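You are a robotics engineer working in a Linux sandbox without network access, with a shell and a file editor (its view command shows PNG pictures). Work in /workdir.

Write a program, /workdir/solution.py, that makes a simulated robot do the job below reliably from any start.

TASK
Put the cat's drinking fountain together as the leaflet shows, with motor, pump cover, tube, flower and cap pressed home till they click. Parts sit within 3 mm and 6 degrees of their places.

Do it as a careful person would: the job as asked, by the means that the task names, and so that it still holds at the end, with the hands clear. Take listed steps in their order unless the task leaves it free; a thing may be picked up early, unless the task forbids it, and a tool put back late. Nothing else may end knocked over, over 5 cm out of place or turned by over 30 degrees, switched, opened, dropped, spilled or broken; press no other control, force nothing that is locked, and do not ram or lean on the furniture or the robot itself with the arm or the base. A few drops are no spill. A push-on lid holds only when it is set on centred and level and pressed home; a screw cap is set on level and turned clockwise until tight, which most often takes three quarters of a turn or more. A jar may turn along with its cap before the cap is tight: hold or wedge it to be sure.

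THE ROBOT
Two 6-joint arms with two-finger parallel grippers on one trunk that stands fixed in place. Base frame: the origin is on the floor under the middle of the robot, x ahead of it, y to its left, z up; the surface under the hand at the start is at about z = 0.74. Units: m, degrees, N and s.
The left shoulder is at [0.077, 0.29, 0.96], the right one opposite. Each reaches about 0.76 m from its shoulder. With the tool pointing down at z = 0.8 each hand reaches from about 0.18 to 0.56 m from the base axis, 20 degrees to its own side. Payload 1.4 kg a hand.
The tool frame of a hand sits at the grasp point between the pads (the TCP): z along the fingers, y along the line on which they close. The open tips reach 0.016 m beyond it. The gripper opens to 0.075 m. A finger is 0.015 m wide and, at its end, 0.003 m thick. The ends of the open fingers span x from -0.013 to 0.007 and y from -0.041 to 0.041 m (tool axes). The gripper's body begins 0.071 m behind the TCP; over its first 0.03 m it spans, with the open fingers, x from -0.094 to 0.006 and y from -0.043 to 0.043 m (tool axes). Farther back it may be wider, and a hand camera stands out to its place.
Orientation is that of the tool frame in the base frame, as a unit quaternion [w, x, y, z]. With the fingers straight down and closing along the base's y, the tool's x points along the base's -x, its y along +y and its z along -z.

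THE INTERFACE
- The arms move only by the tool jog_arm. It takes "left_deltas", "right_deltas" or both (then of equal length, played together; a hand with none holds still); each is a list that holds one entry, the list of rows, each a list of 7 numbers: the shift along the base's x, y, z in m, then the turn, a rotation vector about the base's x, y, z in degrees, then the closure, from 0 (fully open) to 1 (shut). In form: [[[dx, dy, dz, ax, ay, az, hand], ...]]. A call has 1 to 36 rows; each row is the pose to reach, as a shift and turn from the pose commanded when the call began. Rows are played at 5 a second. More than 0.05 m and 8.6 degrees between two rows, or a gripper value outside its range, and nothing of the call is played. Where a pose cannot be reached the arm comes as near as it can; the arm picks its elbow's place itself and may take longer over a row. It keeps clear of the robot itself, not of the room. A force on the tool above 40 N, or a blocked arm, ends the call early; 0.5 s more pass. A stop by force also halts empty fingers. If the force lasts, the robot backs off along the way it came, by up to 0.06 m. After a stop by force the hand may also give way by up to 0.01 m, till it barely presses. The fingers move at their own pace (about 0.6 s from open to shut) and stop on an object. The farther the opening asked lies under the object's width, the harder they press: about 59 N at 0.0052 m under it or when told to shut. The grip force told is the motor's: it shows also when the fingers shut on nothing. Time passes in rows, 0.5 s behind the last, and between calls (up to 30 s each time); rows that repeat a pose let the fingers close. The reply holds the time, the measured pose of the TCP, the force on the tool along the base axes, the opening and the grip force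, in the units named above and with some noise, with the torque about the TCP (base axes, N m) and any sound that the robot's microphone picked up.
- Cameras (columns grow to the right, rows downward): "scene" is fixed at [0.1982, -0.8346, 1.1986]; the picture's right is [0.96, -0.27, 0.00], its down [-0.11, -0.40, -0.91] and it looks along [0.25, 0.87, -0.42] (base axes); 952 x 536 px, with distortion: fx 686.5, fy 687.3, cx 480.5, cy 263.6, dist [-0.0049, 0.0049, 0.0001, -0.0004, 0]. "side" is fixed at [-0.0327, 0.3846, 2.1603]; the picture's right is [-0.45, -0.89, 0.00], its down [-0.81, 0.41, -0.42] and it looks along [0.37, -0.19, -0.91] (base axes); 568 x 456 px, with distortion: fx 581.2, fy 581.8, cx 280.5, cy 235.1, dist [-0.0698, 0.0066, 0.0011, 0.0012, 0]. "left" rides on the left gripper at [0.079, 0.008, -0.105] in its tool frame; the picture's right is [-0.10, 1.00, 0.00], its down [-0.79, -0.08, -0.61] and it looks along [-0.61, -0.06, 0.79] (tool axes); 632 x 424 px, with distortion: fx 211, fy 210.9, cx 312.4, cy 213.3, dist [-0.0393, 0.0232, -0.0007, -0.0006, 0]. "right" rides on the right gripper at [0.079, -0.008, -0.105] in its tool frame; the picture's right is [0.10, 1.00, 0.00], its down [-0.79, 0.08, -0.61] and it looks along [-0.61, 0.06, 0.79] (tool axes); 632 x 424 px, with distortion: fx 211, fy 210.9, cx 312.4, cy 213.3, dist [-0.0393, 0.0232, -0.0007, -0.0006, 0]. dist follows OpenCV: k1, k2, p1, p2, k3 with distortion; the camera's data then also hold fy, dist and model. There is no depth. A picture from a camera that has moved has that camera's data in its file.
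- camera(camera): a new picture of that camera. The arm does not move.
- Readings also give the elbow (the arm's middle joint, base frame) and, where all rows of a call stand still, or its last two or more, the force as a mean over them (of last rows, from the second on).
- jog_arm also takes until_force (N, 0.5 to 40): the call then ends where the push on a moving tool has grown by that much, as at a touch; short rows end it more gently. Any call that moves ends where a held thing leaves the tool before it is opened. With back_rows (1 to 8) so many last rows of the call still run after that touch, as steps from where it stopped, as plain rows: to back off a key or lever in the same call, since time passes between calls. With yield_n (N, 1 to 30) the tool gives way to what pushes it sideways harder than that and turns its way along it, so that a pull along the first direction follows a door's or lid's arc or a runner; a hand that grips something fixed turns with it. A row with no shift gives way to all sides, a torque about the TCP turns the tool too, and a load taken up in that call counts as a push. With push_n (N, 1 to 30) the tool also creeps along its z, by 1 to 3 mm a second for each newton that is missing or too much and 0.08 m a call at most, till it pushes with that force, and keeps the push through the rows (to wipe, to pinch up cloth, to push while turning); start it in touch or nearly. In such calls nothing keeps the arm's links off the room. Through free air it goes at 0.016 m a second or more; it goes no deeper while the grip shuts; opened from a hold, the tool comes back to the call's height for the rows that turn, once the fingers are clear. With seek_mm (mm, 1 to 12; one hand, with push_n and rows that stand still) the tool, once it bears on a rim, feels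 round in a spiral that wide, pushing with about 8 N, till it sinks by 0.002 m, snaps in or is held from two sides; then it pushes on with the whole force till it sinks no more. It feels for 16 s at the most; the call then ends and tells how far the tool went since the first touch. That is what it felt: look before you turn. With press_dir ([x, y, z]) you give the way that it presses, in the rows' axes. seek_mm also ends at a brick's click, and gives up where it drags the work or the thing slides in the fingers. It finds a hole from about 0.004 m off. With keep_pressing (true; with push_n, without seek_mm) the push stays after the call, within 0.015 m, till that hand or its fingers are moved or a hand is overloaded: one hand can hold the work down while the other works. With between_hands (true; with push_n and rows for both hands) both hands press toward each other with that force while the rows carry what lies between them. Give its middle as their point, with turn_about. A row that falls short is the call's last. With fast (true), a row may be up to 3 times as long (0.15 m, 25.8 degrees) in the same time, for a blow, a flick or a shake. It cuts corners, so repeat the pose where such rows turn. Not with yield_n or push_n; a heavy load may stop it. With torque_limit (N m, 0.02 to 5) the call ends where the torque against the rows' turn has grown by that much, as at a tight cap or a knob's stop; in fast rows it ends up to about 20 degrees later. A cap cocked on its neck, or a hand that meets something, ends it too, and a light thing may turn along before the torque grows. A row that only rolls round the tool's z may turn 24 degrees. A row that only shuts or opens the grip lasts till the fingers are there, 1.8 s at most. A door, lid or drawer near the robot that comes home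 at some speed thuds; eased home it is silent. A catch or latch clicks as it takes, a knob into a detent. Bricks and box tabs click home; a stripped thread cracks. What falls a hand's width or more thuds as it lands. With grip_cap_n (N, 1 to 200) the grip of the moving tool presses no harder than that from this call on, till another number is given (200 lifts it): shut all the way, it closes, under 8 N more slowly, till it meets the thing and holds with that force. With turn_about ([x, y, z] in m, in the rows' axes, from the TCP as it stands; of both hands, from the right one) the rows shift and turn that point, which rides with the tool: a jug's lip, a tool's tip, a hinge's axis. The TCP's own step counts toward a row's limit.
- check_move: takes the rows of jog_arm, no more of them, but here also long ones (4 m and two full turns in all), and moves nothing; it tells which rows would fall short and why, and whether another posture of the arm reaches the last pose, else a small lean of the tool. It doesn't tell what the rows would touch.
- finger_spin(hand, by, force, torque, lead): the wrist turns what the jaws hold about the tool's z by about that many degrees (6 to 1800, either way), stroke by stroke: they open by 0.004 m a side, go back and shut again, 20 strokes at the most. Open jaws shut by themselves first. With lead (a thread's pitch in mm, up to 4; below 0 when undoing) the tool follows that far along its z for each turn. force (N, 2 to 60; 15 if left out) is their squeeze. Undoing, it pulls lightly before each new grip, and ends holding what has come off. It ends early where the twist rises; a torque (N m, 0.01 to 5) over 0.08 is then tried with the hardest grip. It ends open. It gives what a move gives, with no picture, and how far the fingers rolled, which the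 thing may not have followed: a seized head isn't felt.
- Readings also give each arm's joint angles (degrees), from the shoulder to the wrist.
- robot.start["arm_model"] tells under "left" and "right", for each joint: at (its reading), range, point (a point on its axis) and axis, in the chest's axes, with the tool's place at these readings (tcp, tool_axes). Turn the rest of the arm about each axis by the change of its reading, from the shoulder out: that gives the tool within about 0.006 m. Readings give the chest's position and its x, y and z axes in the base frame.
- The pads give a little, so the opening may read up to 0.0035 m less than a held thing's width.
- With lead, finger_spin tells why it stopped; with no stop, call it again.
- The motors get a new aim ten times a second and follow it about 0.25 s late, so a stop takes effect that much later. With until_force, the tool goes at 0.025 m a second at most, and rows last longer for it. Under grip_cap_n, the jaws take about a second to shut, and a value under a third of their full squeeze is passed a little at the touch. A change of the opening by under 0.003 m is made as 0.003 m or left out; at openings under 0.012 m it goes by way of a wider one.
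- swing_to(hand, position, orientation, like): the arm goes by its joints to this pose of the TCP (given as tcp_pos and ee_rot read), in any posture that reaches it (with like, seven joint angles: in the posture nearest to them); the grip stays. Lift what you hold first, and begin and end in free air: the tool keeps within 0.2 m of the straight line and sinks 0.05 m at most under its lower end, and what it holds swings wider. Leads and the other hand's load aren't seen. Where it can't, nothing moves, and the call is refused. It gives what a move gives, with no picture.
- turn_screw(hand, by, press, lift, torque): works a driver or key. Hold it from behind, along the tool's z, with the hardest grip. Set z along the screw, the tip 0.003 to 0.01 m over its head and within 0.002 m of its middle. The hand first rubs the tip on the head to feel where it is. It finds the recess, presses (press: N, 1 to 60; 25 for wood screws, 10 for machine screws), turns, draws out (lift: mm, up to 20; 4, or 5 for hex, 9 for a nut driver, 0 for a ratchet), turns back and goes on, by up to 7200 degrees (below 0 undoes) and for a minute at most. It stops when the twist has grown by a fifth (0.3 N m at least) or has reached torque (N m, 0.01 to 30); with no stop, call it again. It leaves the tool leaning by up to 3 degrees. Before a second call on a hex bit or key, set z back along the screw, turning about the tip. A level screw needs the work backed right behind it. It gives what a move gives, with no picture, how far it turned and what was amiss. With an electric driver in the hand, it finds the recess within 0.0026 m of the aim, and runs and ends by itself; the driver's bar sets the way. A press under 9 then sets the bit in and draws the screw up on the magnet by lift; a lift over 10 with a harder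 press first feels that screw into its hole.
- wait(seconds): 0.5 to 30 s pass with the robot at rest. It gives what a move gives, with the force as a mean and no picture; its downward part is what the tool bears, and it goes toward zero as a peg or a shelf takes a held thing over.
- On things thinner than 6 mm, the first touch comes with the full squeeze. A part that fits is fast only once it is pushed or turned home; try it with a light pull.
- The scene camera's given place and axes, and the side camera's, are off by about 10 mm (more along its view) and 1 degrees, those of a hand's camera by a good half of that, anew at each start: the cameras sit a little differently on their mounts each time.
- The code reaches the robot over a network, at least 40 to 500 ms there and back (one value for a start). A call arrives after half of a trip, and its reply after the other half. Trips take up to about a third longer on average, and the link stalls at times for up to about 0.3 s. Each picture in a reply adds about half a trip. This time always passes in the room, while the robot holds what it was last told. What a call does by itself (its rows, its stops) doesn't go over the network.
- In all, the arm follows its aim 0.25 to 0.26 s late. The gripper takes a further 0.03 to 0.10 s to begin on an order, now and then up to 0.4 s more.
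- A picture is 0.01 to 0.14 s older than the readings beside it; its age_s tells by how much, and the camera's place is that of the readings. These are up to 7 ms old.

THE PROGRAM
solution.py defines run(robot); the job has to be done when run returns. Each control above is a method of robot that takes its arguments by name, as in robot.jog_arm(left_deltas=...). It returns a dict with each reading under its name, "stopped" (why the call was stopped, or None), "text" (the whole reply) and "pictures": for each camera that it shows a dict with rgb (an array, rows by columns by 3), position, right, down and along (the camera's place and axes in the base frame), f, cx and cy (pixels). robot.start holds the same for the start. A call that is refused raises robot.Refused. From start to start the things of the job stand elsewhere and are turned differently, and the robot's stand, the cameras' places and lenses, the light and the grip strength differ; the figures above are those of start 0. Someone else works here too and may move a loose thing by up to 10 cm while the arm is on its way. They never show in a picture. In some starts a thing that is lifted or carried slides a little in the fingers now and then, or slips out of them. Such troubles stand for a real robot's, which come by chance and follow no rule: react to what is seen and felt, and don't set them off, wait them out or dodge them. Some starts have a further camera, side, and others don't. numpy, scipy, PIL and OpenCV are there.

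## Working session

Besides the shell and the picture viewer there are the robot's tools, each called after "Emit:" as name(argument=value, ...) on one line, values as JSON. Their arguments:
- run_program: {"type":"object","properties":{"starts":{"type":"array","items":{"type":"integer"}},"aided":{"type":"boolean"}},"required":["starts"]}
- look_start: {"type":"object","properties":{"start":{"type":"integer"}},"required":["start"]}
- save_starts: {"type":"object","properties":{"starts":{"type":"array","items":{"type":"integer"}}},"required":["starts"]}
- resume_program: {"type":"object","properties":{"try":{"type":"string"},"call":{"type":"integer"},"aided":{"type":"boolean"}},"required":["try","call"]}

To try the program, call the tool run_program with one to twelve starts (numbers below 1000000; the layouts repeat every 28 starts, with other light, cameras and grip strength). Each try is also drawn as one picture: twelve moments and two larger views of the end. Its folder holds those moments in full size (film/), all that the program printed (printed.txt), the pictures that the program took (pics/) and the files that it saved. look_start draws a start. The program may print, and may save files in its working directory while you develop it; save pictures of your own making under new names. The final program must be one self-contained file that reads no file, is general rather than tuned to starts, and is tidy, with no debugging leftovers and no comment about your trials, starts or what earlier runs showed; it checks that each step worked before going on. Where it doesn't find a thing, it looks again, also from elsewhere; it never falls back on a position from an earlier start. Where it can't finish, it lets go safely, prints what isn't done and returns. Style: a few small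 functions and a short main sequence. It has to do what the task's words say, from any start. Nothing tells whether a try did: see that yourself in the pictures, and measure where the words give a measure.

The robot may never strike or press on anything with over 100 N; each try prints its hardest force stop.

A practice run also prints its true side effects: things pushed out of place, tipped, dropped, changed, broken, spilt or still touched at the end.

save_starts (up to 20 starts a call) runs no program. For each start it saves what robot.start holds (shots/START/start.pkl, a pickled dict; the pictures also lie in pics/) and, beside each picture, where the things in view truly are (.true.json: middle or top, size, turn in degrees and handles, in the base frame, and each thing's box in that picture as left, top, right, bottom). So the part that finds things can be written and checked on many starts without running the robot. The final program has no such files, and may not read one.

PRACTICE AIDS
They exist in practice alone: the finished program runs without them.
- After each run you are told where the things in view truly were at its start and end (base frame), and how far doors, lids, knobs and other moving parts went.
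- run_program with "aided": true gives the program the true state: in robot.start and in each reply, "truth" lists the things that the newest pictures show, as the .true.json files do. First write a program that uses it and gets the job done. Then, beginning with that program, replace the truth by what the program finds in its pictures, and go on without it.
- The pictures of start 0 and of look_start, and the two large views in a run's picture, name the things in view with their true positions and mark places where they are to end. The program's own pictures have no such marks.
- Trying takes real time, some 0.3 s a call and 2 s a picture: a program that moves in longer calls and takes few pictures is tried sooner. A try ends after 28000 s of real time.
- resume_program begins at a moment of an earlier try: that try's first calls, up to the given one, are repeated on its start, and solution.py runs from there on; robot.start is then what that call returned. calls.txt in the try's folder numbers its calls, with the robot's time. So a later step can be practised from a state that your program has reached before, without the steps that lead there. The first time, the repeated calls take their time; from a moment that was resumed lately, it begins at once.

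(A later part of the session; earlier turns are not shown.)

```bash
cd /workdir/dev; sed -n 1,420p fountain.py
```

```text
"""Put the cat's drinking fountain together, step by step as its leaflet shows.

The hand cameras find each part by colour and outline. The arms' readings are some millimetres
off, so every grasp and every insertion is aimed from pictures that show the part together with
the fingers or with its seat. Lengths are in millimetres and poses are 4 x 4 matrices.
"""
import re
from collections import namedtuple
from contextlib import suppress
from dataclasses import dataclass
from functools import cache
from itertools import product

import cv2
import numpy as np
from numpy.linalg import inv, norm
from scipy import ndimage
from scipy.optimize import least_squares
from scipy.spatial.distance import cdist
from scipy.spatial.transform import Rotation

TABLE = 740.0


class Trouble(Exception):
    """A step did not work."""


class Blocked(Trouble):
    """A hand has met something on its way."""


class Moved(Trouble):
    """A thing is elsewhere than was planned for."""


# ---------------------------------------------------------------- poses

def shift(x=0.0, y=0.0, z=0.0):
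    pose = np.eye(4)
    pose[:3, 3] = x, y, z
    return pose


def turn(axis, degrees):
    """The turn about an axis ('x', 'y' or 'z'), or one for each of many angles."""
    angle = np.radians(degrees)
    i, j = {'x': (1, 2), 'y': (2, 0), 'z': (0, 1)}[axis]
    pose = np.tile(np.eye(4), np.shape(angle) + (1, 1))
    pose[..., i, i] = pose[..., j, j] = np.cos(angle)
    pose[..., j, i], pose[..., i, j] = np.sin(angle), -np.sin(angle)
    return pose


def twist(step):
    """The pose that is shifted by step[:3] and turned by step[3:] (a rotation vector, degrees)."""
    pose = shift(*step[:3])
    pose[:3, :3] = Rotation.from_rotvec(step[3:], degrees=True).as_matrix()
    return pose


def step_between(start, end):
    """The shift and the turn (a rotation vector, degrees) that lead from one pose to another."""
    rotation = Rotation.from_matrix(end[:3, :3] @ start[:3, :3].T)
    return np.r_[end[:3, 3] - start[:3, 3], rotation.as_rotvec(degrees=True)]


def shifted(poses, by):
    poses = np.array(poses)
    poses[..., :3, 3] += by
    return poses


def raised(poses, by):
    return shifted(poses, [0, 0, by])


def stepped(pose, step):
    """The pose after a shift and a turn about its own origin, both in the base frame."""
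    result = shifted(pose, step[:3])
    result[:3, :3] = twist(step)[:3, :3] @ pose[:3, :3]
    return result


def apply(pose, points):
    return points @ np.swapaxes(pose[..., :3, :3], -1, -2) + (pose[:3, 3] if pose.ndim == 2 else pose[..., None, :3, 3])


def unit(vectors):
    return vectors / (norm(vectors, axis=-1, keepdims=True) + 1e-12)


def lattice(xs, ys, zs):
    return np.stack(np.meshgrid(xs, ys, zs), -1).reshape(-1, 3)


def at_level(eye, points, level):
    """Where the lines of sight from an eye through the points meet a level."""
    return eye + (points - eye) * (level - eye[2]) / (points[..., 2:] - eye[2])


def angle_of(y, x):
    return np.degrees(np.arctan2(y, x))


def pointing(heading, lean):
    """The tool's orientation: fingers down, leaning forward along a heading, closing level."""
    return turn('z', heading) @ turn('y', 180.0 - np.asarray(lean))


# ---------------------------------------------------------------- the parts

# How a picture changes from inside an edge to outside it (brightness and two hues), on a rim's near and far side.
EITHER, DARKER, LIGHTER, WARMER = (0, 0, 0), (-1, 0, 0), (1, 0, 0), (-.2, 1, 1)
FOOT, TOP, RIDGE, HOLLOW = (EITHER, EITHER), (DARKER, EITHER), (DARKER, DARKER), (LIGHTER, LIGHTER)
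# A solid is a ring or a square frame; a rim is an edge that shows in pictures, or a ring of so many dots.
Solid = namedtuple('Solid', 'colour inner outer low high x y square', defaults=(0, 0, False))
Rim = namedtuple('Rim', 'radius height sides x y shape dots', defaults=(0, 0, 'round', 0))


@dataclass(frozen=True, eq=False)
class Kind:
    name: str
    solids: list
    rims: list
    width: float = 0        # across the place where it is gripped
    grip: float = 0         # how far over its foot the fingertips stay
    mouth: float = 0        # height of its foot over the table when it meets its seat
    home: float = 0         # the same when it is home
    proud: float = 4.5      # how far over that it may seem to be once it has gone in
    drop: float = 0         # how far over that it is let go, where the fingers have no room
    seats: tuple = ((0, 0),)
    faces: tuple = ()       # if it clicks home: the heights at which fingertips can press on it, with their opening
    turns: tuple = (0,)     # turns about the upright that colour alone does not tell apart
    tilts: tuple = (0,)     # how it rests on the table: as it is laid out, then as it may after a fall
    under: float = 0        # how far over the table the fingertips stay when it is upside down
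    underside: tuple = ()   # rims that show only after a fall
    mark: tuple = ()        # the height of the end that has a dark ring, that ring's radius and a plain one's

    @property
    def radius(self):
        return max(solid.outer for solid in self.solids)

    @property
    def height(self):
        return max(solid.high for solid in self.solids)

    @property
    def steady(self):
        """By how many degrees it may lean and still be sure to settle on its foot."""
        return .4 * angle_of(max(solid.outer for solid in self.solids if solid.low == 0), self.height / 2)

    @property
    def tumbles(self):
        """Whether it may come to rest another way up than it is laid out and fitted."""
        return self.tilts[0] == 0 and len(self.tilts) > 1

    @property
    def square(self):
        return self.solids[0].square

    @property
    def clicks(self):
        return bool(self.faces)


CORNERS = ((38, 38), (-38, 38), (-38, -38), (38, -38))
BASIN = Kind(
    'basin',
    [Solid('teal', 75.8, 79.5, 0, 69.5, square=True), Solid('teal', 0, 79.5, 0, 8, square=True),
     Solid('teal', 20.6, 24.5, 7, 14.3), Solid('teal', 14.9, 17.9, 7, 16.3, 50), Solid('teal', 0, 2.9, 7, 48, -50)],
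    [Rim(79.5, 1.9, FOOT, shape='square'), Rim(77.42, 68.51, (LIGHTER, WARMER), shape='bead'),
     Rim(21.42, 12.76, HOLLOW), Rim(24.4, 14.62, RIDGE), Rim(24.43, 7.99, HOLLOW), Rim(19.96, 8.51, RIDGE),
     Rim(14.7, 16.7, HOLLOW, 50), Rim(17.91, 16.66, RIDGE, 50), Rim(17.21, 7.44, HOLLOW, 50),
     Rim(14.55, 8.11, RIDGE, 50), Rim(2.38, 49.41, RIDGE, -50)],
    width=4, grip=50, turns=(0, 90, 180, 270))
MOTOR = Kind(
    'motor', [Solid('black', 6.9, 19.78, 0, 24), Solid('black', 6.9, 16.5, 23, 30)],
    [Rim(19.53, .38, HOLLOW), Rim(19.83, 23.53, (EITHER, LIGHTER)), Rim(16.4, 28.96, (DARKER, LIGHTER)),
     Rim(6.83, 29.16, HOLLOW)],
    width=40, grip=12, mouth=14.5, home=8, faces=((29.5, 20),), tilts=(0, 90, 180), under=12, mark=(30, 4, 12))
ROTOR = Kind(
    'rotor', [Solid('pale', 0, 11.34, 16.5, 29), Solid('black', 0, 6.04, 0, 17)],
    [Rim(6.02, .23, HOLLOW), Rim(11.48, 18.04, RIDGE), Rim(11.5, 28.74, RIDGE, shape='blades')],
    width=23, grip=20, mouth=38, home=20.5, turns=(0, 15, 30), tilts=(0, 74, 180), under=4)
COVER = Kind(
    'pump cover', [Solid('grey', 0, 19.87, 0, 22), Solid('grey', 3.2, 5.85, 21, 34)],
    [Rim(19.88, -.06, FOOT), Rim(19.8, 21.37, TOP), Rim(5.88, 22.05, HOLLOW), Rim(5.85, 32.96, TOP),
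     Rim(3.15, 34.11, HOLLOW)],
    width=40, grip=8, mouth=49.5, home=32, faces=((22, 22),), tilts=(0, 90, 141), under=18,
    underside=(Rim(16.9, 0, FOOT),))
SLEEVE = Kind(
    'sleeve', [Solid('blue', 20.6, 27.92, 0, 32)],
    [Rim(28.01, .31, FOOT), Rim(27.82, 31.69, TOP), Rim(20.59, 31.92, HOLLOW)],
    width=56, grip=17, mouth=54, home=14.8, tilts=(0, 90), underside=(Rim(20.6, 0, FOOT),))
TUBE = Kind(
    'tube', [Solid('pale', 6.3, 9.01, 2, 76), Solid('white', 6.3, 14, 0, 3)],
    [Rim(13.93, .7, RIDGE), Rim(14.07, 2.87, RIDGE), Rim(8.88, 75.14, TOP), Rim(6.06, 76.16, HOLLOW),
     Rim(7.2, 0, FOOT)],
    width=18, grip=50, mouth=66, home=54, faces=((3, 22.5), (76, 10)), tilts=(94, 0))
CARTRIDGE = Kind(
    'cartridge', [Solid('beige', 0, 13.95, 0, 42)],
    [Rim(13.94, 1.09, FOOT), Rim(13.67, 41.09, TOP)],
    width=28, grip=32, mouth=16.3, home=8, proud=5.5, seats=((50, 0),), tilts=(0, 90, 180), under=15,
    mark=(42, 7.5, 11.5))
FLOAT = Kind(
    'float', [Solid('red', 3.6, 12.77, 0, 18)],
    [Rim(12.77, .02, FOOT), Rim(12.78, 17.52, TOP), Rim(3.5, 17.83, HOLLOW)],
    width=26, grip=8, mouth=48, home=8, drop=25, seats=((-50, 0),), tilts=(0, 90), underside=(Rim(3.5, 0, FOOT),))
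HOLDER = Kind(
    'filter holder',
    [Solid('pale', 70.5, 75.4, 0, 18, square=True), Solid('white', 75, 80, 10.5, 13, square=True),
     Solid('white', 0, 75, 0, 3, square=True), Solid('white', 10, 14, 2, 26.6)]
    + [Solid('white', 21.6, 24.5, 2, 7, x, y) for x, y in CORNERS],
    [Rim(80.21, 13.2, FOOT, shape='square'), Rim(75.54, 18.34, RIDGE, shape='square'),
     Rim(70.6, 18.35, HOLLOW, shape='square'), Rim(9.9, 26.56, HOLLOW), Rim(13.93, 26.19, TOP),
     Rim(13.67, 2.47, HOLLOW)]
    + [rim._replace(x=x, y=y) for x, y in CORNERS
       for rim in (Rim(21.61, 7.43, HOLLOW), Rim(24.64, 7.37, RIDGE), Rim(14.99, 2.64, HOLLOW, dots=8))],
    width=28, grip=10, mouth=130, home=59)
FILTER = Kind(
    'filter', [Solid('white', 0, 17.8, 0, 16.7), Solid('green', 0, 20.6, 0, 16.6)],
    [Rim(20.55, .73, FOOT), Rim(20.52, 16.56, TOP), Rim(17.8, 16.46, RIDGE)],
    width=42, grip=7, mouth=66.5, home=62, seats=CORNERS, tilts=(0, 90, 180), under=4, mark=(16.6, 19.3, 10))
DISH = Kind(
    'dish',
    [Solid('grey', 78, 80, 0, 21, square=True), Solid('grey', 0, 80, 0, 17.7, square=True),
     Solid('grey', 10, 13.97, 17, 35)],
    [Rim(79.86, 20.43, FOOT, shape='square'), Rim(79.84, .01, FOOT, shape='square'), Rim(10.02, 35.22, HOLLOW),
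     Rim(13.94, 34.58, TOP), Rim(50.14, 17.35, HOLLOW, dots=16), Rim(62.17, 17.33, HOLLOW, dots=24)],
    width=28, grip=21, mouth=116, home=72.7, proud=1.7)
FLOWER = Kind(
    'flower', [Solid('white', 0, 26.5, 15, 18.6), Solid('white', 0, 13.24, 0, 16), Solid('white', 0, 5.35, 18, 26.7)],
    [Rim(27.98, 18.29, FOOT, shape='petals'), Rim(5.51, 26.4, TOP), Rim(5.42, 18.85, HOLLOW)],
    width=11, grip=20, mouth=130, home=117.6, proud=6.3, faces=((18.6, 17),), turns=(0, 15, 30), tilts=(0, 47, 180),
    under=13, underside=(Rim(13.24, 0, FOOT), Rim(9.2, 0, FOOT), Rim(27.98, 15, FOOT, shape='petals')))
CAP = Kind(
    'cap', [Solid('yellow', 0, 10.75, 0, 15.5)],
    [Rim(10.71, .19, FOOT), Rim(10.68, 15.37, TOP)],
    width=22, grip=4.5, mouth=144, home=136, faces=((15.5, 4),), tilts=(0, 90, 180), under=4,
    underside=(Rim(5.5, 0, FOOT),), mark=(0, 3, 8.3))
STEPS = [MOTOR, ROTOR, COVER, SLEEVE, TUBE, CARTRIDGE, FLOAT, HOLDER] + [FILTER] * 4 + [DISH, FLOWER, CAP]


@dataclass(eq=False)
class Thing:
    kind: Kind
    pose: np.ndarray        # of the middle of its foot, z along its axis
    failed: tuple = ()      # the arms and the tool's orientations with which it could not be taken
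    doubtful: bool = False  # whether it may lie another way up than it is taken to
    misses: int = 0         # how many pictures in a row should have shown it and did not

    @property
    def middle(self):
        return apply(self.pose, np.array([0, 0, self.kind.height / 2]))

    @property
    def tilt(self):
        return min(self.kind.tilts, key=lambda tilt: abs(np.cos(np.radians(tilt)) - self.pose[2, 2]))

    @property
    def lying(self):
        return 0 < self.tilt < 180

    @property
    def upturned(self):
        return self.tilt > 120

    def edges(self, eye):
        """Its edges, in its own frame, for an eye there: points, directions along and outward, sides."""
        rims = self.kind.rims
        if self.tilt > 0:
            rims = [rim for rim in rims if rim.shape != 'blades'] + [*self.kind.underside]
        pieces = [rim_points(rim, eye) for rim in rims] + [flank_points(solid, eye) for solid in self.kind.solids]
        points, along, outward, sides = map(np.concatenate, zip(*pieces))
        return points, along, outward, sides * (self.pose[2, 2] > .6)


def spread(solid, flat):
    """How far points (x, y) lie from a solid's axis, in its own sense: round or square."""
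    x, y = flat[..., 0] - solid.x, flat[..., 1] - solid.y
    return np.maximum(abs(x), abs(y)) if solid.square else np.hypot(x, y)


def outside(solid, points):
    """How far points (in the thing's frame) lie outside a solid, taken without its hole."""
    return np.maximum(spread(solid, points) - solid.outer, abs(points[..., 2] - (solid.low + solid.high) / 2)
                      - (solid.high - solid.low) / 2)


def resting(kind, tilt=0):
    """The pose of a part that rests on the table with its middle over the origin."""
    pose = turn('y', tilt) @ shift(z=-kind.height / 2)
    corners = np.array([(solid.outer, 0, z) for solid in kind.solids for z in (solid.low, solid.high)])
    return raised(pose, TABLE - apply(pose, corners)[:, 2].min())


def hits(solid, points, eye, slack):
    """Which lines of sight from the points to the eye pass through the solid, shrunk by slack."""
    way = eye - points
    way = np.where(abs(way) < 1e-6, 1e-6, way)
    reach = solid.outer - slack
    a = ([solid.x - reach, solid.y - reach, solid.low + slack] - points) / way
    b = ([solid.x + reach, solid.y + reach, solid.high - slack] - points) / way
    first, last = np.maximum(np.minimum(a, b).max(1), 0), np.minimum(np.maximum(a, b).min(1), 1)
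    nearest = (([solid.x, solid.y] - points[:, :2]) * way[:, :2]).sum(1) / (way[:, :2] ** 2).sum(1)
    at_first, at_last, at_nearest = (spread(solid, points + way * t[:, None])
                                     for t in (first, last, np.clip(nearest, first, last)))
    inside_hole = np.maximum(at_first, at_last) < solid.inner + slack if solid.inner else False
    return (last > first) & (solid.square | (at_nearest < reach)) & ~np.asarray(inside_hole)


def rim_points(rim, eye):
    """Points along a rim with their outward directions."""
    radius, spacing = rim.radius, 2.5
    if rim.shape in ('square', 'bead'):
        along = np.arange(10 - radius, radius - 9, spacing)
        outward, sides = np.tile([1.0, 0, 0], (len(along), 1)), 4
        points = np.c_[np.full(len(along), radius), along, 0 * along]
    elif rim.shape == 'petals':
        arc = np.radians(np.arange(-40, 41, 16))
        outward, sides = np.c_[np.cos(arc), np.sin(arc), 0 * arc], 8
        points = 10 * outward + [radius - 10, 0, 0]
    elif rim.shape == 'blades':
        along, face = np.tile([5.5, 7, 8.5, 10], 2), np.repeat([1.0, -1], 4)
        outward, sides = np.c_[0 * face, face, 0 * face], 8
        points = np.c_[along, .7 * face, 0 * face]
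    elif rim.dots:
        arc = np.radians(np.arange(0, 360 * (norm(eye) < (400 if rim.dots > 8 else 260)), 60))
        outward, sides = np.c_[np.cos(arc), np.sin(arc), 0 * arc], rim.dots
        points = (2 if rim.dots > 8 else 1.4) * outward + [radius, 0, 0]
    else:
        outward, sides = np.array([[1.0, 0, 0]]), max(12, int(2 * np.pi * radius / spacing))
        points = radius * outward
    turns = turn('z', (np.arange(sides) + (rim.shape == 'petals') / 2) * 360 / sides)
    points = apply(turns, points).reshape(-1, 3) + [rim.x, rim.y, rim.height]
    outward = apply(turns, outward).reshape(-1, 3)
    along = np.cross([0, 0, 1], outward)
    if rim.shape == 'bead':
        upward = unit(np.cross(along, eye - points))
        points = points + 1.8 * upward * np.sign(upward[:, 2:])
    near = (outward * (eye - points)).sum(1, keepdims=True) > 0
    return points, along, outward, np.where(near, *rim.sides)


def flank_points(solid, eye):
    """Points along the two lines where a round solid's wall turns away from the eye."""
    toward = eye[:2] - [solid.x, solid.y]
    heights = np.arange(solid.low + 2.5, solid.high - 1, 1.8)
    if solid.square or norm(toward) < 1.2 * solid.outer or len(heights) < 4:
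        heights = heights[:0]
    spread_by = np.arccos(min(1, solid.outer / (norm(toward) + 1e-9)))
    arc = np.repeat(np.arctan2(toward[1], toward[0]) + np.array([spread_by, -spread_by]), len(heights))
    outward = np.c_[np.cos(arc), np.sin(arc), 0 * arc]
    points = solid.outer * outward + np.c_[solid.x + 0 * arc, solid.y + 0 * arc, np.tile(heights, 2)]
    return points, 0 * points + [0, 0, 1], outward, 0 * points


def hidden(points, eye, things, owner=None):
    """Which points the things hide from the eye."""
    behind = np.zeros(len(points), bool)
    rays = unit(points - eye)
    for thing in things:
        near = norm(np.cross(rays, thing.middle - eye), axis=1) < 1.5 * thing.kind.radius + thing.kind.height / 2
        if near.any():
            frame, slack = inv(thing.pose), .6 if thing is owner else -.5
            for solid in thing.kind.solids:
                behind[near] |= hits(solid, apply(frame, points[near]), apply(frame, eye), slack)
    return behind



# ---------------------------------------------------------------- pictures

# The two edges of a finger that its camera sees against the room (tool axes, y from the pad).
FINGER_OUTER = np.array([(5.6, 2.4, 15.8), (5.7, 5.4, -.3), (5.8, 7.4, -11.6), (5.9, 12.9, -25.1),
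                         (5.9, 18.7, -38.8), (5.9, 22.3, -47.7)])
FINGER_INNER = np.array([(6, .3, 16), (-5, 0, 15.7), (-13.2, .1, 7.1), (-18.5, .1, .8), (-31.3, 1, -13),
                         (-41.1, 1.6, -24)])
FINGER_ROOT = np.array([(7, 0, -68), (7, 23, -53), (7, 23, -68), (-94, 0, -68), (-94, 8, -68)])
PALM = np.array([(x, y, z) for x in (8, -90) for y in (-50, 50) for z in (-64, -110)])
TONES = np.float32([(1 / 3, .82, .47), (1 / 3, 0, -.94), (1 / 3, -.82, .47)])     # to brightness and two hues


def both_fingers(points, opening):
    points = points + [0, opening / 2, 0]
    return [points, points * [1, -1, 1]]


@dataclass(eq=False)
class Fingers:
    pose: np.ndarray
    opening: float

    def edges(self, eye):
        pieces = []
        for line, outward in ((FINGER_OUTER, 1), (FINGER_INNER, -1)):
            for points, sign in zip(both_fingers(line, self.opening), (outward, -outward)):
                along = np.diff(points, axis=0)
                pieces += [(points[:-1] + share * along, unit(along), 0 * along + [0, sign, 0], 0 * along + LIGHTER)
                           for share in (.1, .3, .5, .7, .9)]
        return map(np.concatenate, zip(*pieces))


def sample(image, pixels, how=cv2.INTER_LINEAR):
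    """An image's values at pixels (an array of rows of them)."""
    pixels = np.clip(pixels, -9, 9999).astype(np.float32)
    if not pixels.size:
        return np.zeros(pixels.shape[:2] + image.shape[2:], image.dtype)
    return cv2.remap(image, pixels, None, how, borderMode=cv2.BORDER_REPLICATE)


def contrast(before, after, side):
    """How strong the edges between two samples are; nothing where they change the wrong way."""
    change = after - before
    return np.sqrt(np.einsum('...i,...i', change, change)) * (np.einsum('...i,...i', change, np.float32(side)) >= 0)


def outline_mask(shape, pixel_sets):
    mask = np.zeros(shape[:2], np.uint8)
```

```bash
cd /workdir/dev; sed -n 420,900p fountain.py
```

```text
    mask = np.zeros(shape[:2], np.uint8)
    for pixels in pixel_sets:
        cv2.fillConvexPoly(mask, cv2.convexHull(np.round(np.clip(pixels, -9999, 9999)).astype(np.int32)), 1)
    return mask


class View:
    """A hand camera's picture, with the best guess of where the tool truly was."""

    def __init__(self, picture, tool, mount):
        self.tool, self.mount = tool, mount
        self.focal = np.array([picture['f'], picture.get('fy', picture['f'])])
        self.centre = np.array([picture['cx'], picture['cy']])
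        self.lens = np.array(picture.get('dist', [0] * 5), float)
        self.rgb = np.asarray(picture['rgb'], np.float32)
        self.smooth = cv2.GaussianBlur(self.rgb @ TONES / self.rgb.mean(), (0, 0), .6)
        self.clear = np.pad(np.ones(np.subtract(self.rgb.shape[:2], 6), np.uint8), 3)

    def blank_out(self, tool, opening):
        """Leaves out the part of the picture that a gripper covers."""
        covers = both_fingers(np.r_[FINGER_OUTER, FINGER_INNER, FINGER_ROOT], opening) + [PALM]
        mask = outline_mask(self.rgb.shape, [self.project(apply(tool, points)) for points in covers])
        self.clear[cv2.dilate(mask, np.ones((5, 5), np.uint8)) > 0] = 0

    @property
    def eye(self):
        return apply(self.tool, self.mount[:3, 3])

    def project(self, points):
        points = apply(inv(self.tool @ self.mount), points)
        depth = np.maximum(points[..., 2], .3 * np.hypot(points[..., 0], points[..., 1]) + 1e-6)
        x, y = points[..., 0] / depth, points[..., 1] / depth
        k1, k2, p1, p2, k3 = self.lens
        r = x * x + y * y
        stretch = 1 + r * (k1 + r * (k2 + r * k3))
        bent = [x * stretch + 2 * p1 * x * y + p2 * (r + 2 * x * x),
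                y * stretch + 2 * p2 * x * y + p1 * (r + 2 * y * y)]
        return np.stack(bent, -1) * self.focal + self.centre

    def shows(self, points):
        return sample(self.clear, self.project(points)[None], cv2.INTER_NEAREST)[0] > 0

    def find_edges(self, pixels, normals, side, reach):
        """How far along their normals the picture's edges lie from the pixels, and how sure each is."""
        steps = np.arange(-reach - 1, reach + 1.1, .5)
        lines = pixels[:, None] + normals[:, None] * steps[:, None]
        beside = (normals[:, ::-1] * [1, -1])[:, None]
        profile = sum(sample(self.smooth, lines + k * beside, cv2.INTER_CUBIC) for k in (-1, 0, 1)) / 3
        strength = contrast(profile[:, :-2], profile[:, 2:], side[:, None])
        low, middle, high, steps = strength[:, :-2], strength[:, 1:-1], strength[:, 2:], steps[2:-2]
        score = (middle >= np.maximum(low, high)) * np.minimum(middle, .15) * np.exp(-(steps / reach) ** 2)
        best = np.arange(len(pixels)), score.argmax(1)
        low, middle, high = low[best], middle[best], high[best]
        offset = steps[best[1]] + np.clip(.25 * (low - high) / np.minimum(low - 2 * middle + high, -1e-9), -.25, .25)
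        return offset, np.clip((middle - .012) / .05, 0, 1) * (score[best] > 0)


# ---------------------------------------------------------------- fitting outlines to a picture

# Things that move as one: the frame of their freedom, and how far they may be off in it (mm, degrees).
Body = namedtuple('Body', 'things frame doubt')
Edges = namedtuple('Edges', 'points normals side weight')
Match = namedtuple('Match', 'count share')


def visible_edges(view, thing, scene):
    points, along, outward, side = thing.edges(apply(inv(thing.pose), view.eye))
    keep = view.shows(apply(thing.pose, points))
    keep[keep] = ~hidden(apply(thing.pose, points[keep]), view.eye, scene, thing)
    at, ahead, outside = view.project(apply(thing.pose, np.array([points, points + .1 * along, points + .1 * outward])))
    normals = unit(ahead - at)[:, ::-1] * [1, -1]
    normals *= np.where(((outside - at) * normals).sum(1) < 0, -1, 1)[:, None]
    return Edges(points[keep], normals[keep], side[keep], np.minimum(6 * norm(ahead - at, axis=1), 1.5)[keep])


def gather(edges, things):
    """The edges of several things as one set, in the base frame."""
    placed = [edges[thing]._replace(points=apply(thing.pose, edges[thing].points)) for thing in things]
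    return Edges(*map(np.concatenate, zip(*placed)))


def best_shift(view, edges, frame, doubt):
    """The shift in a frame, within two and a half times the doubt, that lays the edges best on the picture's."""
    points, normals, side, _ = (values[::len(edges.points) // 160 + 1] for values in edges)
    if len(points) < 8 or max(doubt) < 1.5:
        return np.zeros(3)
    spacing = max(1.2 if min(doubt) < 1.5 else 2.0, max(doubt) / 16)
    counts = [int(2.5 * value / spacing) * (value >= 1.5) for value in doubt]
    shifts = spacing * np.stack(np.meshgrid(*[np.arange(-n, n + 1) for n in counts]), -1).reshape(-1, 3)
    pixels = view.project(points + (shifts @ frame[:3, :3].T)[:, None])
    across, along = (np.minimum(contrast(*(sample(view.smooth, pixels + k * way) for k in (-1.5, 1.5)), sign), .3)
                     for way, sign in ((normals, side), (normals[:, ::-1] * [1, -1], EITHER)))
    score = (across - .7 * along).mean(1) - .001 * ((shifts / np.maximum(doubt, 1.5)) ** 2).sum(1)
    return shifts[score.argmax()]


def fit(view, bodies, scene, tool_doubt=(0,) * 6, search=True):
    """Moves the bodies and the view's tool till the outlines lie on the picture's edges.

    Tells for each thing how many of its edge points should show, and which share of them does.
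    """
    things = list(dict.fromkeys(thing for body in bodies for thing in body.things))
    bodies = [Body(things, view.tool, tool_doubt)] + bodies
    doubt = np.maximum([body.doubt for body in bodies], 1e-3)
    moved = np.zeros(doubt.shape)

    def move(index, step):
        moved[index] += step
        frame = bodies[index].frame
        motion = frame @ twist(step) @ inv(frame)
        if index == 0:
            view.tool = inv(motion) @ view.tool
        else:
            for thing in bodies[index].things:
                thing.pose = motion @ thing.pose

    edges = {thing: visible_edges(view, thing, scene) for thing in things}
    if search:
        for index, body in enumerate(bodies):
            move(index, np.r_[best_shift(view, gather(edges, body.things), body.frame, doubt[index, :3]), 0, 0, 0])
        edges = {thing: visible_edges(view, thing, scene) for thing in things}
    owner = np.repeat(np.arange(len(things)), [len(edges[thing].side) for thing in things])
    if len(owner) == 0:
        return dict.fromkeys(things, Match(0, 0))
    members = [np.isin(owner, [things.index(thing) for thing in body.things])[:, None] for body in bodies]
    for reach in (4, 3, 2, 1.5, 1.5):
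        points, normals, side, worth = gather(edges, things)
        pixels = view.project(points)
        offset, sure = view.find_edges(pixels, normals, side, reach)
        slope = ((view.project(points + .01 * np.eye(3)[:, None]) - pixels) * normals).sum(-1).T / .01
        effect = np.hstack([member * np.c_[slope @ body.frame[:3, :3],
                                           np.radians(np.cross(points - body.frame[:3, 3], slope) @ body.frame[:3, :3])]
                            for member, body in zip(members, bodies)])
        steps, firmness = np.zeros(doubt.size), doubt.ravel() ** -2
        for _ in range(3):
            weight = worth * sure / (1 + ((offset - effect @ steps) * 3 / reach) ** 2)
            steps = np.linalg.solve(effect.T * weight @ effect + np.diag(firmness),
                                    effect.T @ (weight * offset) - firmness * moved.ravel())
        for index, step in enumerate(steps.reshape(-1, 6)):
            move(index, step)
    met = sure * (abs(offset) < .8)
    return {thing: Match((owner == k).sum(), met[owner == k].sum() / max(1, (owner == k).sum()))
            for k, thing in enumerate(things)}


def true_mount(picture, tool, opening):
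    """Where a camera sits on its gripper, from where it shows the fingers."""
    camera, axes = shift(*1000 * np.array(picture['position'])), [picture[key] for key in ('right', 'down', 'along')]
    camera[:3, :3] = Rotation.from_matrix(np.transpose(axes)).as_matrix()
    view, fingers = View(picture, tool, inv(tool) @ camera), Fingers(tool, opening)
    match = fit(view, [Body([fingers], camera, (7, 7, 14, .5, .5, .5))], [])[fingers]
    return inv(fingers.pose) @ camera, match.share


# ---------------------------------------------------------------- finding parts by colour

# Warmth, tint and brightness (logarithms, against the table's wood): from, to.
COLOURS = {
    'wood': ((-.1, .09), (-.035, .035), (-.8, .4)),
    'teal': ((-.7, -.36), (-.18, -.02), (-.9, .5)),
    'blue': ((-1.1, -.46), (.07, .3), (-1.3, .2)),
    'red': ((-.02, .6), (.2, .8), (-1.6, 0)),
    'yellow': ((.1, .8), (-.7, -.18), (-.6, .7)),
    'green': ((-.4, .03), (-.7, -.09), (-1.1, .3)),
    'beige': ((-.23, -.12), (-.03, .02), (-.1, .6)),
    'white': ((-.42, -.22), (0, .09), (.05, 1)),
    'grey': ((-.44, -.27), (.02, .1), (-.42, .22)),
    'pale': ((-.42, -.2), (0, .09), (-.5, 1)),
    'black': ((-.46, -.15), (-.01, .11), (-1.8, -.45))}
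CELL = 4.0
GRID = np.stack(np.meshgrid(np.arange(120, 930, CELL), np.arange(-780, 780, CELL), [TABLE], indexing='ij'), -1)[:, :, 0]

Sighting = namedtuple('Sighting', 'thing view quality')


def shades(view):
    """The picture in warmth, tint and brightness against the table's wood."""
    red, green, blue = np.log(cv2.GaussianBlur(view.rgb, (0, 0), .7) + 8).transpose(2, 0, 1)
    image = np.dstack([(red - blue) / 2, (red + blue) / 2 - green, green])
    points = GRID[::3, 45:-45:3].reshape(-1, 3)
    values = sample(image, view.project(points)[None])[0]
    wood = view.shows(points) & (values[:, 0] > .26) & (values[:, 2] > 3.9)
    return image - np.median(values[wood], 0) if wood.any() else image


def likeness(image, colour):
    excess = [np.maximum(low - channel, channel - high) / soft
              for channel, (low, high), soft in zip(cv2.split(image), COLOURS[colour], (.05, .03, .2))]
    return np.clip(1 - np.maximum.reduce(excess), 0, 1)


def plan_view(view, image, level):
    """The image laid out over the grid at a level, and where it is seen well."""
    points = (GRID + [0, 0, level - TABLE]).astype(np.float32)
    near = norm(points - view.eye, axis=-1) < 580
    pixels = np.zeros(near.shape + (2,), np.float32)
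    pixels[near] = view.project(points[near])
    return sample(image, pixels), sample(view.clear, pixels, cv2.INTER_NEAREST)


def bare_wood(view, image):
    values, seen = plan_view(view, image, TABLE)
    return likeness(values, 'wood') * seen


def stencils(kind, pose, level):
    """Averaging masks for a level cut through a resting part: its face, a band round that, the table round it."""
    count = int((1.42 * kind.radius + kind.height / 2 + 12) / CELL)
    steps = CELL * np.arange(-count, count + 1)
    points = apply(inv(pose), np.stack(np.meshgrid(steps, steps, [level], indexing='ij'), -1)[:, :, 0])
    face = kind.solids[0]
    away = outside(face, points)
    hole = (spread(face, points) < face.inner) & (pose[2, 2] > .9) & (not face.square)
    masks = (away < 0) & ~hole, (away >= 0) & (away < 4), (away > 4) & (away < 12)
    return [np.float32(mask / mask.sum()) for mask in masks]


def peaks(score, least):
    return np.argwhere((score > least) & (score == cv2.dilate(score, np.ones((9, 9)))))


def candidates(view, image, wood, kind):
    """Poses where the picture has a patch of the part's colour, shape and size on the wood, best first."""
    face, rest, lying = kind.solids[0], resting(kind, kind.tilts[0]), kind is TUBE
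    level = Thing(kind, rest).middle[2] if lying else TABLE + face.high - (6 if kind is ROTOR else 1.5)
    values, seen = plan_view(view, image, level)
    colour, green = (likeness(values, name) * seen for name in (face.colour, 'green'))
    if kind is BASIN:
        colour *= likeness(plan_view(view, image, TABLE + 2)[0], face.colour)
    poses = turn('z', np.arange(0, 180, 12) if lying else np.arange(0, 90, 7.5) if kind.square else [0]) @ rest
    masks = [stencils(kind, pose, level) for pose in poses]
    scores = np.array([cv2.filter2D(colour, -1, inside - around, borderType=cv2.BORDER_CONSTANT)
                       for inside, _, around in masks])
    best, found = scores.max(0), []
    for i, j in peaks(best, .25):
        k = scores[:, i, j].argmax()
        _, band, around = masks[k]
        score = best[i, j] * min(1, (cv2.getRectSubPix(wood, around.shape, (float(j), float(i))) * around).sum() / .4)
        if kind is FILTER:
            score *= min(1, (cv2.getRectSubPix(green, band.shape, (float(j), float(i))) * band).sum() / .25)
        if score > .25:
            found.append((shift(*GRID[i, j, :2]) @ poses[k], score))
    return sorted(found, key=lambda entry: -entry[1])[:1 + len(kind.seats)]


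def on_table(thing, doubt, lift=.2, tilt=.1, spin=4):
    """A thing's freedom where it rests on the table."""
    return Body([thing], shift(*thing.middle), (doubt, doubt, lift, tilt, tilt, spin))


def sightings(view, kinds):
    """All places where the picture may show these parts as they are laid out, each fitted and rated."""
    image, found = shades(view), []
    wood = bare_wood(view, image)
    for kind in dict.fromkeys(kinds):
        for pose, score in candidates(view, image, wood, kind):
            middle, lying = Thing(kind, pose).middle, kind is TUBE
            for angle in (0, 180) if lying else kind.turns:
                thing = Thing(kind, shift(*middle) @ turn('z', angle) @ shift(*-middle) @ pose)
                for _ in range(2 * kind.square):
                    fit(view, [on_table(thing, 8, 1.4, 1, 8)], [thing])
                match = fit(view, [on_table(thing, 6 if lying else 3, 5, 2, 8)], [thing], search=False)[thing]
                if match.count > 15:
                    found.append(Sighting(thing, view, score * match.share ** 2))
    return found


def apart(thing, others):
    """Whether a thing can be where it is taken to be, with the others in their places."""
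    def room(one):
        return one.kind.radius * (.4 if one.lying and one.kind.tumbles else .9)

    return all(norm((thing.middle - other.middle)[:2]) > room(thing) + room(other) for other in others)


def patch_level(kind, tilt):
    """The level at which a resting part shows most of its colour."""
    return TABLE + 1.6 * (Thing(kind, resting(kind, tilt)).middle[2] - TABLE)


def patches(view, image, wood, kind, known):
    """Points where the picture has a patch of a small part's colour on the wood that is no known thing, best first."""
    level, solid = patch_level(kind, 0), max(kind.solids, key=lambda solid: solid.outer * (solid.high - solid.low))
    points, (values, seen) = GRID + [0, 0, level - TABLE], plan_view(view, image, level)
    colour = np.float32(likeness(values, solid.colour) * seen)
    colour[colour > 0] *= ~hidden(at_level(view.eye, points[colour > 0], TABLE), view.eye, known)
    colour = cv2.morphologyEx(colour, cv2.MORPH_CLOSE, np.ones((2 * int(solid.outer / CELL) - 1,) * 2))
    box = (2 * int((kind.radius + kind.height / 2) / CELL) + 1,) * 2
    score = cv2.GaussianBlur(colour, (0, 0), solid.outer / CELL / 2) - cv2.blur(colour, box)
    score *= np.minimum(cv2.blur(np.float32(wood), box) / .4, 1)
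    return sorted(((points[i, j], score[i, j] / .3) for i, j in peaks(score, .1)), key=lambda entry: -entry[1])


def wrong_end(view, thing):
    """How plainly (0 to 1) the end that faces the camera is the other one, by its mark."""
    if not thing.kind.mark:
        return 0
    marked, *radii = thing.kind.mark
    eye, half = apply(inv(thing.pose), view.eye), thing.kind.height / 2
    end = 2 * half * (eye[2] > half)
    rings = apply(thing.pose @ turn('z', np.arange(0, 360, 7.5)), lattice(radii, [0], [end]))
    dark, plain = sample(view.rgb[..., 0] + 3, view.project(rings)).T
    has_mark = np.quantile(dark, .2) < .78 * np.median(plain)
    return np.clip((abs(eye[2] - half) - half) / norm(eye) / .3, 0, 1) * (has_mark != (abs(end - marked) < 1))


def guesses(view, kinds, known, area):
    """The likeliest ways in which these parts may lie in an area after a fall, apart from the known things."""
    image, found = shades(view), []
    wood = bare_wood(view, image)
    for kind in dict.fromkeys(kind for kind in kinds if not kind.square):
        in_area = [entry for entry in patches(view, image, wood, kind, known) if area[cells_of(entry[0])]]
        for point, score in in_area[:3]:
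            options = []
            for tilt in kind.tilts:
                spot = at_level(view.eye, point, patch_level(kind, tilt))[:2]
                for heading in range(0, 360, 15) if 0 < tilt < 180 else kind.turns:
                    thing = Thing(kind, shift(*spot) @ turn('z', heading) @ resting(kind, tilt))
                    fit(view, [on_table(thing, 5, 1, 1, 8)], [thing])
                    count, share = fit(view, [on_table(thing, 2, 3, 2, 8)], [thing], search=False)[thing]
                    quality = min(score, 1) * share ** 2 * (count / 100) ** .25 * (1 - .6 * wrong_end(view, thing))
                    options.append(Sighting(thing, view, quality * (count > 15)))
            found += sorted(options, key=lambda option: option.quality)[-10:]
    return found


# ---------------------------------------------------------------- the arms

UPPER_ARM, FOREARM, ELBOW_BEND, WRIST, HAND = 264.0, 252.2, 13.77, 74.0, (44.0, 0.0, 166.3)
JOINT_RANGES = np.array([(-145, 170), (-85, 115), (ELBOW_BEND + 13, 172), (-85, 85), (5, 175), (-115, 115)])
WIDEST = 75.0
PAD, TIP = 11.0, 16.0       # how far beyond the TCP the fingers take a part, and where they end
WRIST_GIVE = 5.7            # degrees for each newton metre
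# How far an arm's readings may be off: each joint's (degrees), then the place of its base (mm).
ARM_DOUBT = np.array([.5, .6, 1.5, 2, 1.5, 2.5, 12, 4, 5])


def pose_in(reply, hand):
    pose = shift(*1000 * np.array(reply[hand + '_tcp_pos']))
    pose[:3, :3] = Rotation.from_quat(np.roll(reply[hand + '_ee_rot'], -1)).as_matrix()
    return pose


class Arm:
    """One arm. Its poses are true ones: what the pictures show of its readings' error is allowed for."""

    def __init__(self, robot, hand):
        self.robot, self.hand, self.side = robot, hand, 1 if hand == 'left' else -1
        self.base = np.array([60.0, 300 * self.side, 960])
        self.reply, self.opening, self.post = robot.start, WIDEST, None
        self.error, self.error_spread = np.zeros(9), np.diag(ARM_DOUBT ** 2)
        self.upward = self.reading[2, :3]   # which way was up, in the tool's axes, when a picture last placed it
        self.mount, self.mount_share = None, -1
        self.lag = np.zeros(3)              # how far the tool has fallen behind its commands since it last moved freely
        self.bracing = np.zeros(6)          # how far the joints are told to go on, against a push
        self.clicks = 0                     # how many parts were heard to click home, less those that popped out again
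        self.held = self.grip = None        # the thing in its fingers, and that thing's pose in the tool's frame

    def joints(self, poses):
        wrist = apply(poses, -np.array([HAND]))[..., 0, :] - self.base
        swing = angle_of(wrist[..., 1], wrist[..., 0])
        rest = turn('z', -swing) @ poses
        pitch = angle_of(rest[..., 0, 2], rest[..., 2, 2]) % 360
        rest = turn('y', -pitch) @ rest
        out = norm(wrist[..., :2], axis=-1) - 20 - WRIST * np.sin(np.radians(pitch))
        up = wrist[..., 2] - WRIST * np.cos(np.radians(pitch))
        stretch = (out ** 2 + up ** 2 - UPPER_ARM ** 2 - FOREARM ** 2) / (2 * UPPER_ARM * FOREARM)
        bend = np.arccos(np.clip(stretch, -1, 1))
        shoulder = angle_of(out, up) - angle_of(FOREARM * np.sin(bend), UPPER_ARM + FOREARM * np.cos(bend))
        elbow = np.degrees(bend) + ELBOW_BEND
        return np.stack([-self.side * swing, shoulder, elbow, pitch - shoulder - elbow,
                         90 - self.side * angle_of(-rest[..., 1, 2], rest[..., 2, 2]),
                         -self.side * angle_of(-rest[..., 0, 1], rest[..., 0, 0])], -1)

    def tool_at(self, joints):
        swing, shoulder, elbow, pitch, sway, roll = np.moveaxis(joints, -1, 0)
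        return (shift(*self.base) @ turn('z', -self.side * swing) @ shift(x=20) @ turn('y', shoulder)
                @ shift(z=UPPER_ARM) @ turn('y', elbow - ELBOW_BEND) @ shift(z=FOREARM)
                @ turn('y', pitch + ELBOW_BEND) @ shift(z=WRIST)
                @ turn('x', self.side * (90 - sway)) @ turn('z', -self.side * roll) @ shift(*HAND))

    def truly(self, reading, error=None):
        return self.pose_for(self.joints(reading), error)

    def pose_for(self, joints, error=None):
        """The tool's true pose at these joint readings."""
        error = self.error if error is None else error
        return shifted(self.tool_at(joints + error[:6]), error[6:])

    def joints_for(self, poses):
        """The joint readings at which the tool truly has these poses."""
        return self.joints(shifted(poses, -self.error[6:])) - self.error[:6]

    def elbow(self, poses):
        """The least that the elbow may be bent by: when it is nearly straight, the readings go far wrong."""
        read, ideal = self.joints_for(poses)[..., 2], self.joints(poses)[..., 2]
        return np.minimum(read, ideal) - .3 * abs(read - ideal)

    def leeway(self, poses):
        """How many degrees the joints stay from their limits."""
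        joints = self.joints_for(poses)
        joints[..., 2] = self.elbow(poses)
        return np.minimum(joints - JOINT_RANGES[:, 0], JOINT_RANGES[:, 1] - joints).min(-1)

    def distance(self, points):
        return norm((points - self.base - self.error[6:])[..., :2], axis=-1)

    def heading(self, point):
        return angle_of(point[1] - self.base[1], point[0] - self.base[0])

    def within_reach(self, poses):
        """The poses, drawn in where they are too far out, and with no joint past its end."""
        inward = unit((self.base - poses[..., :3, 3]) * [1, 1, 0])
        options = np.array([shifted(poses, by * inward) for by in range(0, 120, 3)])
        first = (self.elbow(options) > JOINT_RANGES[2, 0]).argmax(0)
        return self.pose_for(np.clip(self.joints_for(shifted(poses, 3 * first[..., None] * inward)), *JOINT_RANGES.T))

    def error_effect(self, reading):
        """How each of the nine errors shifts and turns the tool."""
        tool = self.truly(reading)
        steps = [step_between(tool, self.truly(reading, self.error + .01 * way)) for way in np.eye(9)]
        return np.transpose(steps) / .01

    def doubt(self, reading):
        """How far the tool may be from where it is taken to be, along and about its own axes."""
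        effect = np.kron(np.eye(2), reading[:3, :3].T) @ self.error_effect(reading)
        tipped = max(np.degrees(norm(reading[2, :3] - self.upward)) - 20, 0)
        play = np.repeat([1.3 + .06 * tipped, .2 + .016 * tipped], 3)
        return np.sqrt(np.diag(effect @ self.error_spread @ effect.T)) + play

    def learn(self, reading, seen):
        """Takes in that a picture showed the tool at one pose while it read another."""
        effect, self.upward = self.error_effect(reading), reading[2, :3]
        self.error_spread += np.diag([.03] * 3 + [.08] * 3 + [.7] * 3) ** 2
        noise = np.diag([1, 1, 1, .3, .3, .3]) ** 2
        gain = self.error_spread @ effect.T @ inv(effect @ self.error_spread @ effect.T + noise)
        self.error = self.error + gain @ step_between(self.truly(reading), seen)
        self.error[6:] += step_between(self.truly(reading), seen)[:3]
        self.error_spread -= gain @ effect @ self.error_spread

    @property
    def reading(self):
        return pose_in(self.reply, self.hand)

    @property
    def tool(self):
        return self.truly(self.reading)

    @property
    def width(self):
        return 1000 * self.reply[self.hand + '_width']

    @property
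    def push(self):
        """With how many newtons the tool presses down."""
        return self.reply.get(self.hand + '_mean force', self.reply[self.hand + '_ft_force'])[2]

    @property
    def holds(self):
        return self.held is not None and self.width > 3

    def listen(self, reply):
        heard = ' '.join(re.findall('heard:.*', reply['text']))
        self.clicks += len(re.findall('snap|click', heard)) - heard.count('pop')
        return reply

    def view(self):
        picture = self.listen(self.robot.camera(camera=self.hand))['pictures'][self.hand]
        if self.mount_share < .9 and self.opening == WIDEST:
            mount, share = true_mount(picture, self.reading, self.width)
            if share > self.mount_share:
                self.mount, self.mount_share = mount, share
        view = View(picture, self.tool, self.mount)
        view.blank_out(self.tool, self.width)
        view.arm, view.reading = self, self.reading
        return view

    def move(self, poses, pace=30.0, rest=2, **options):
        """Moves through the poses with at most pace mm a row, and rests there."""
        rows = [self.reading]
        for pose in poses:
```

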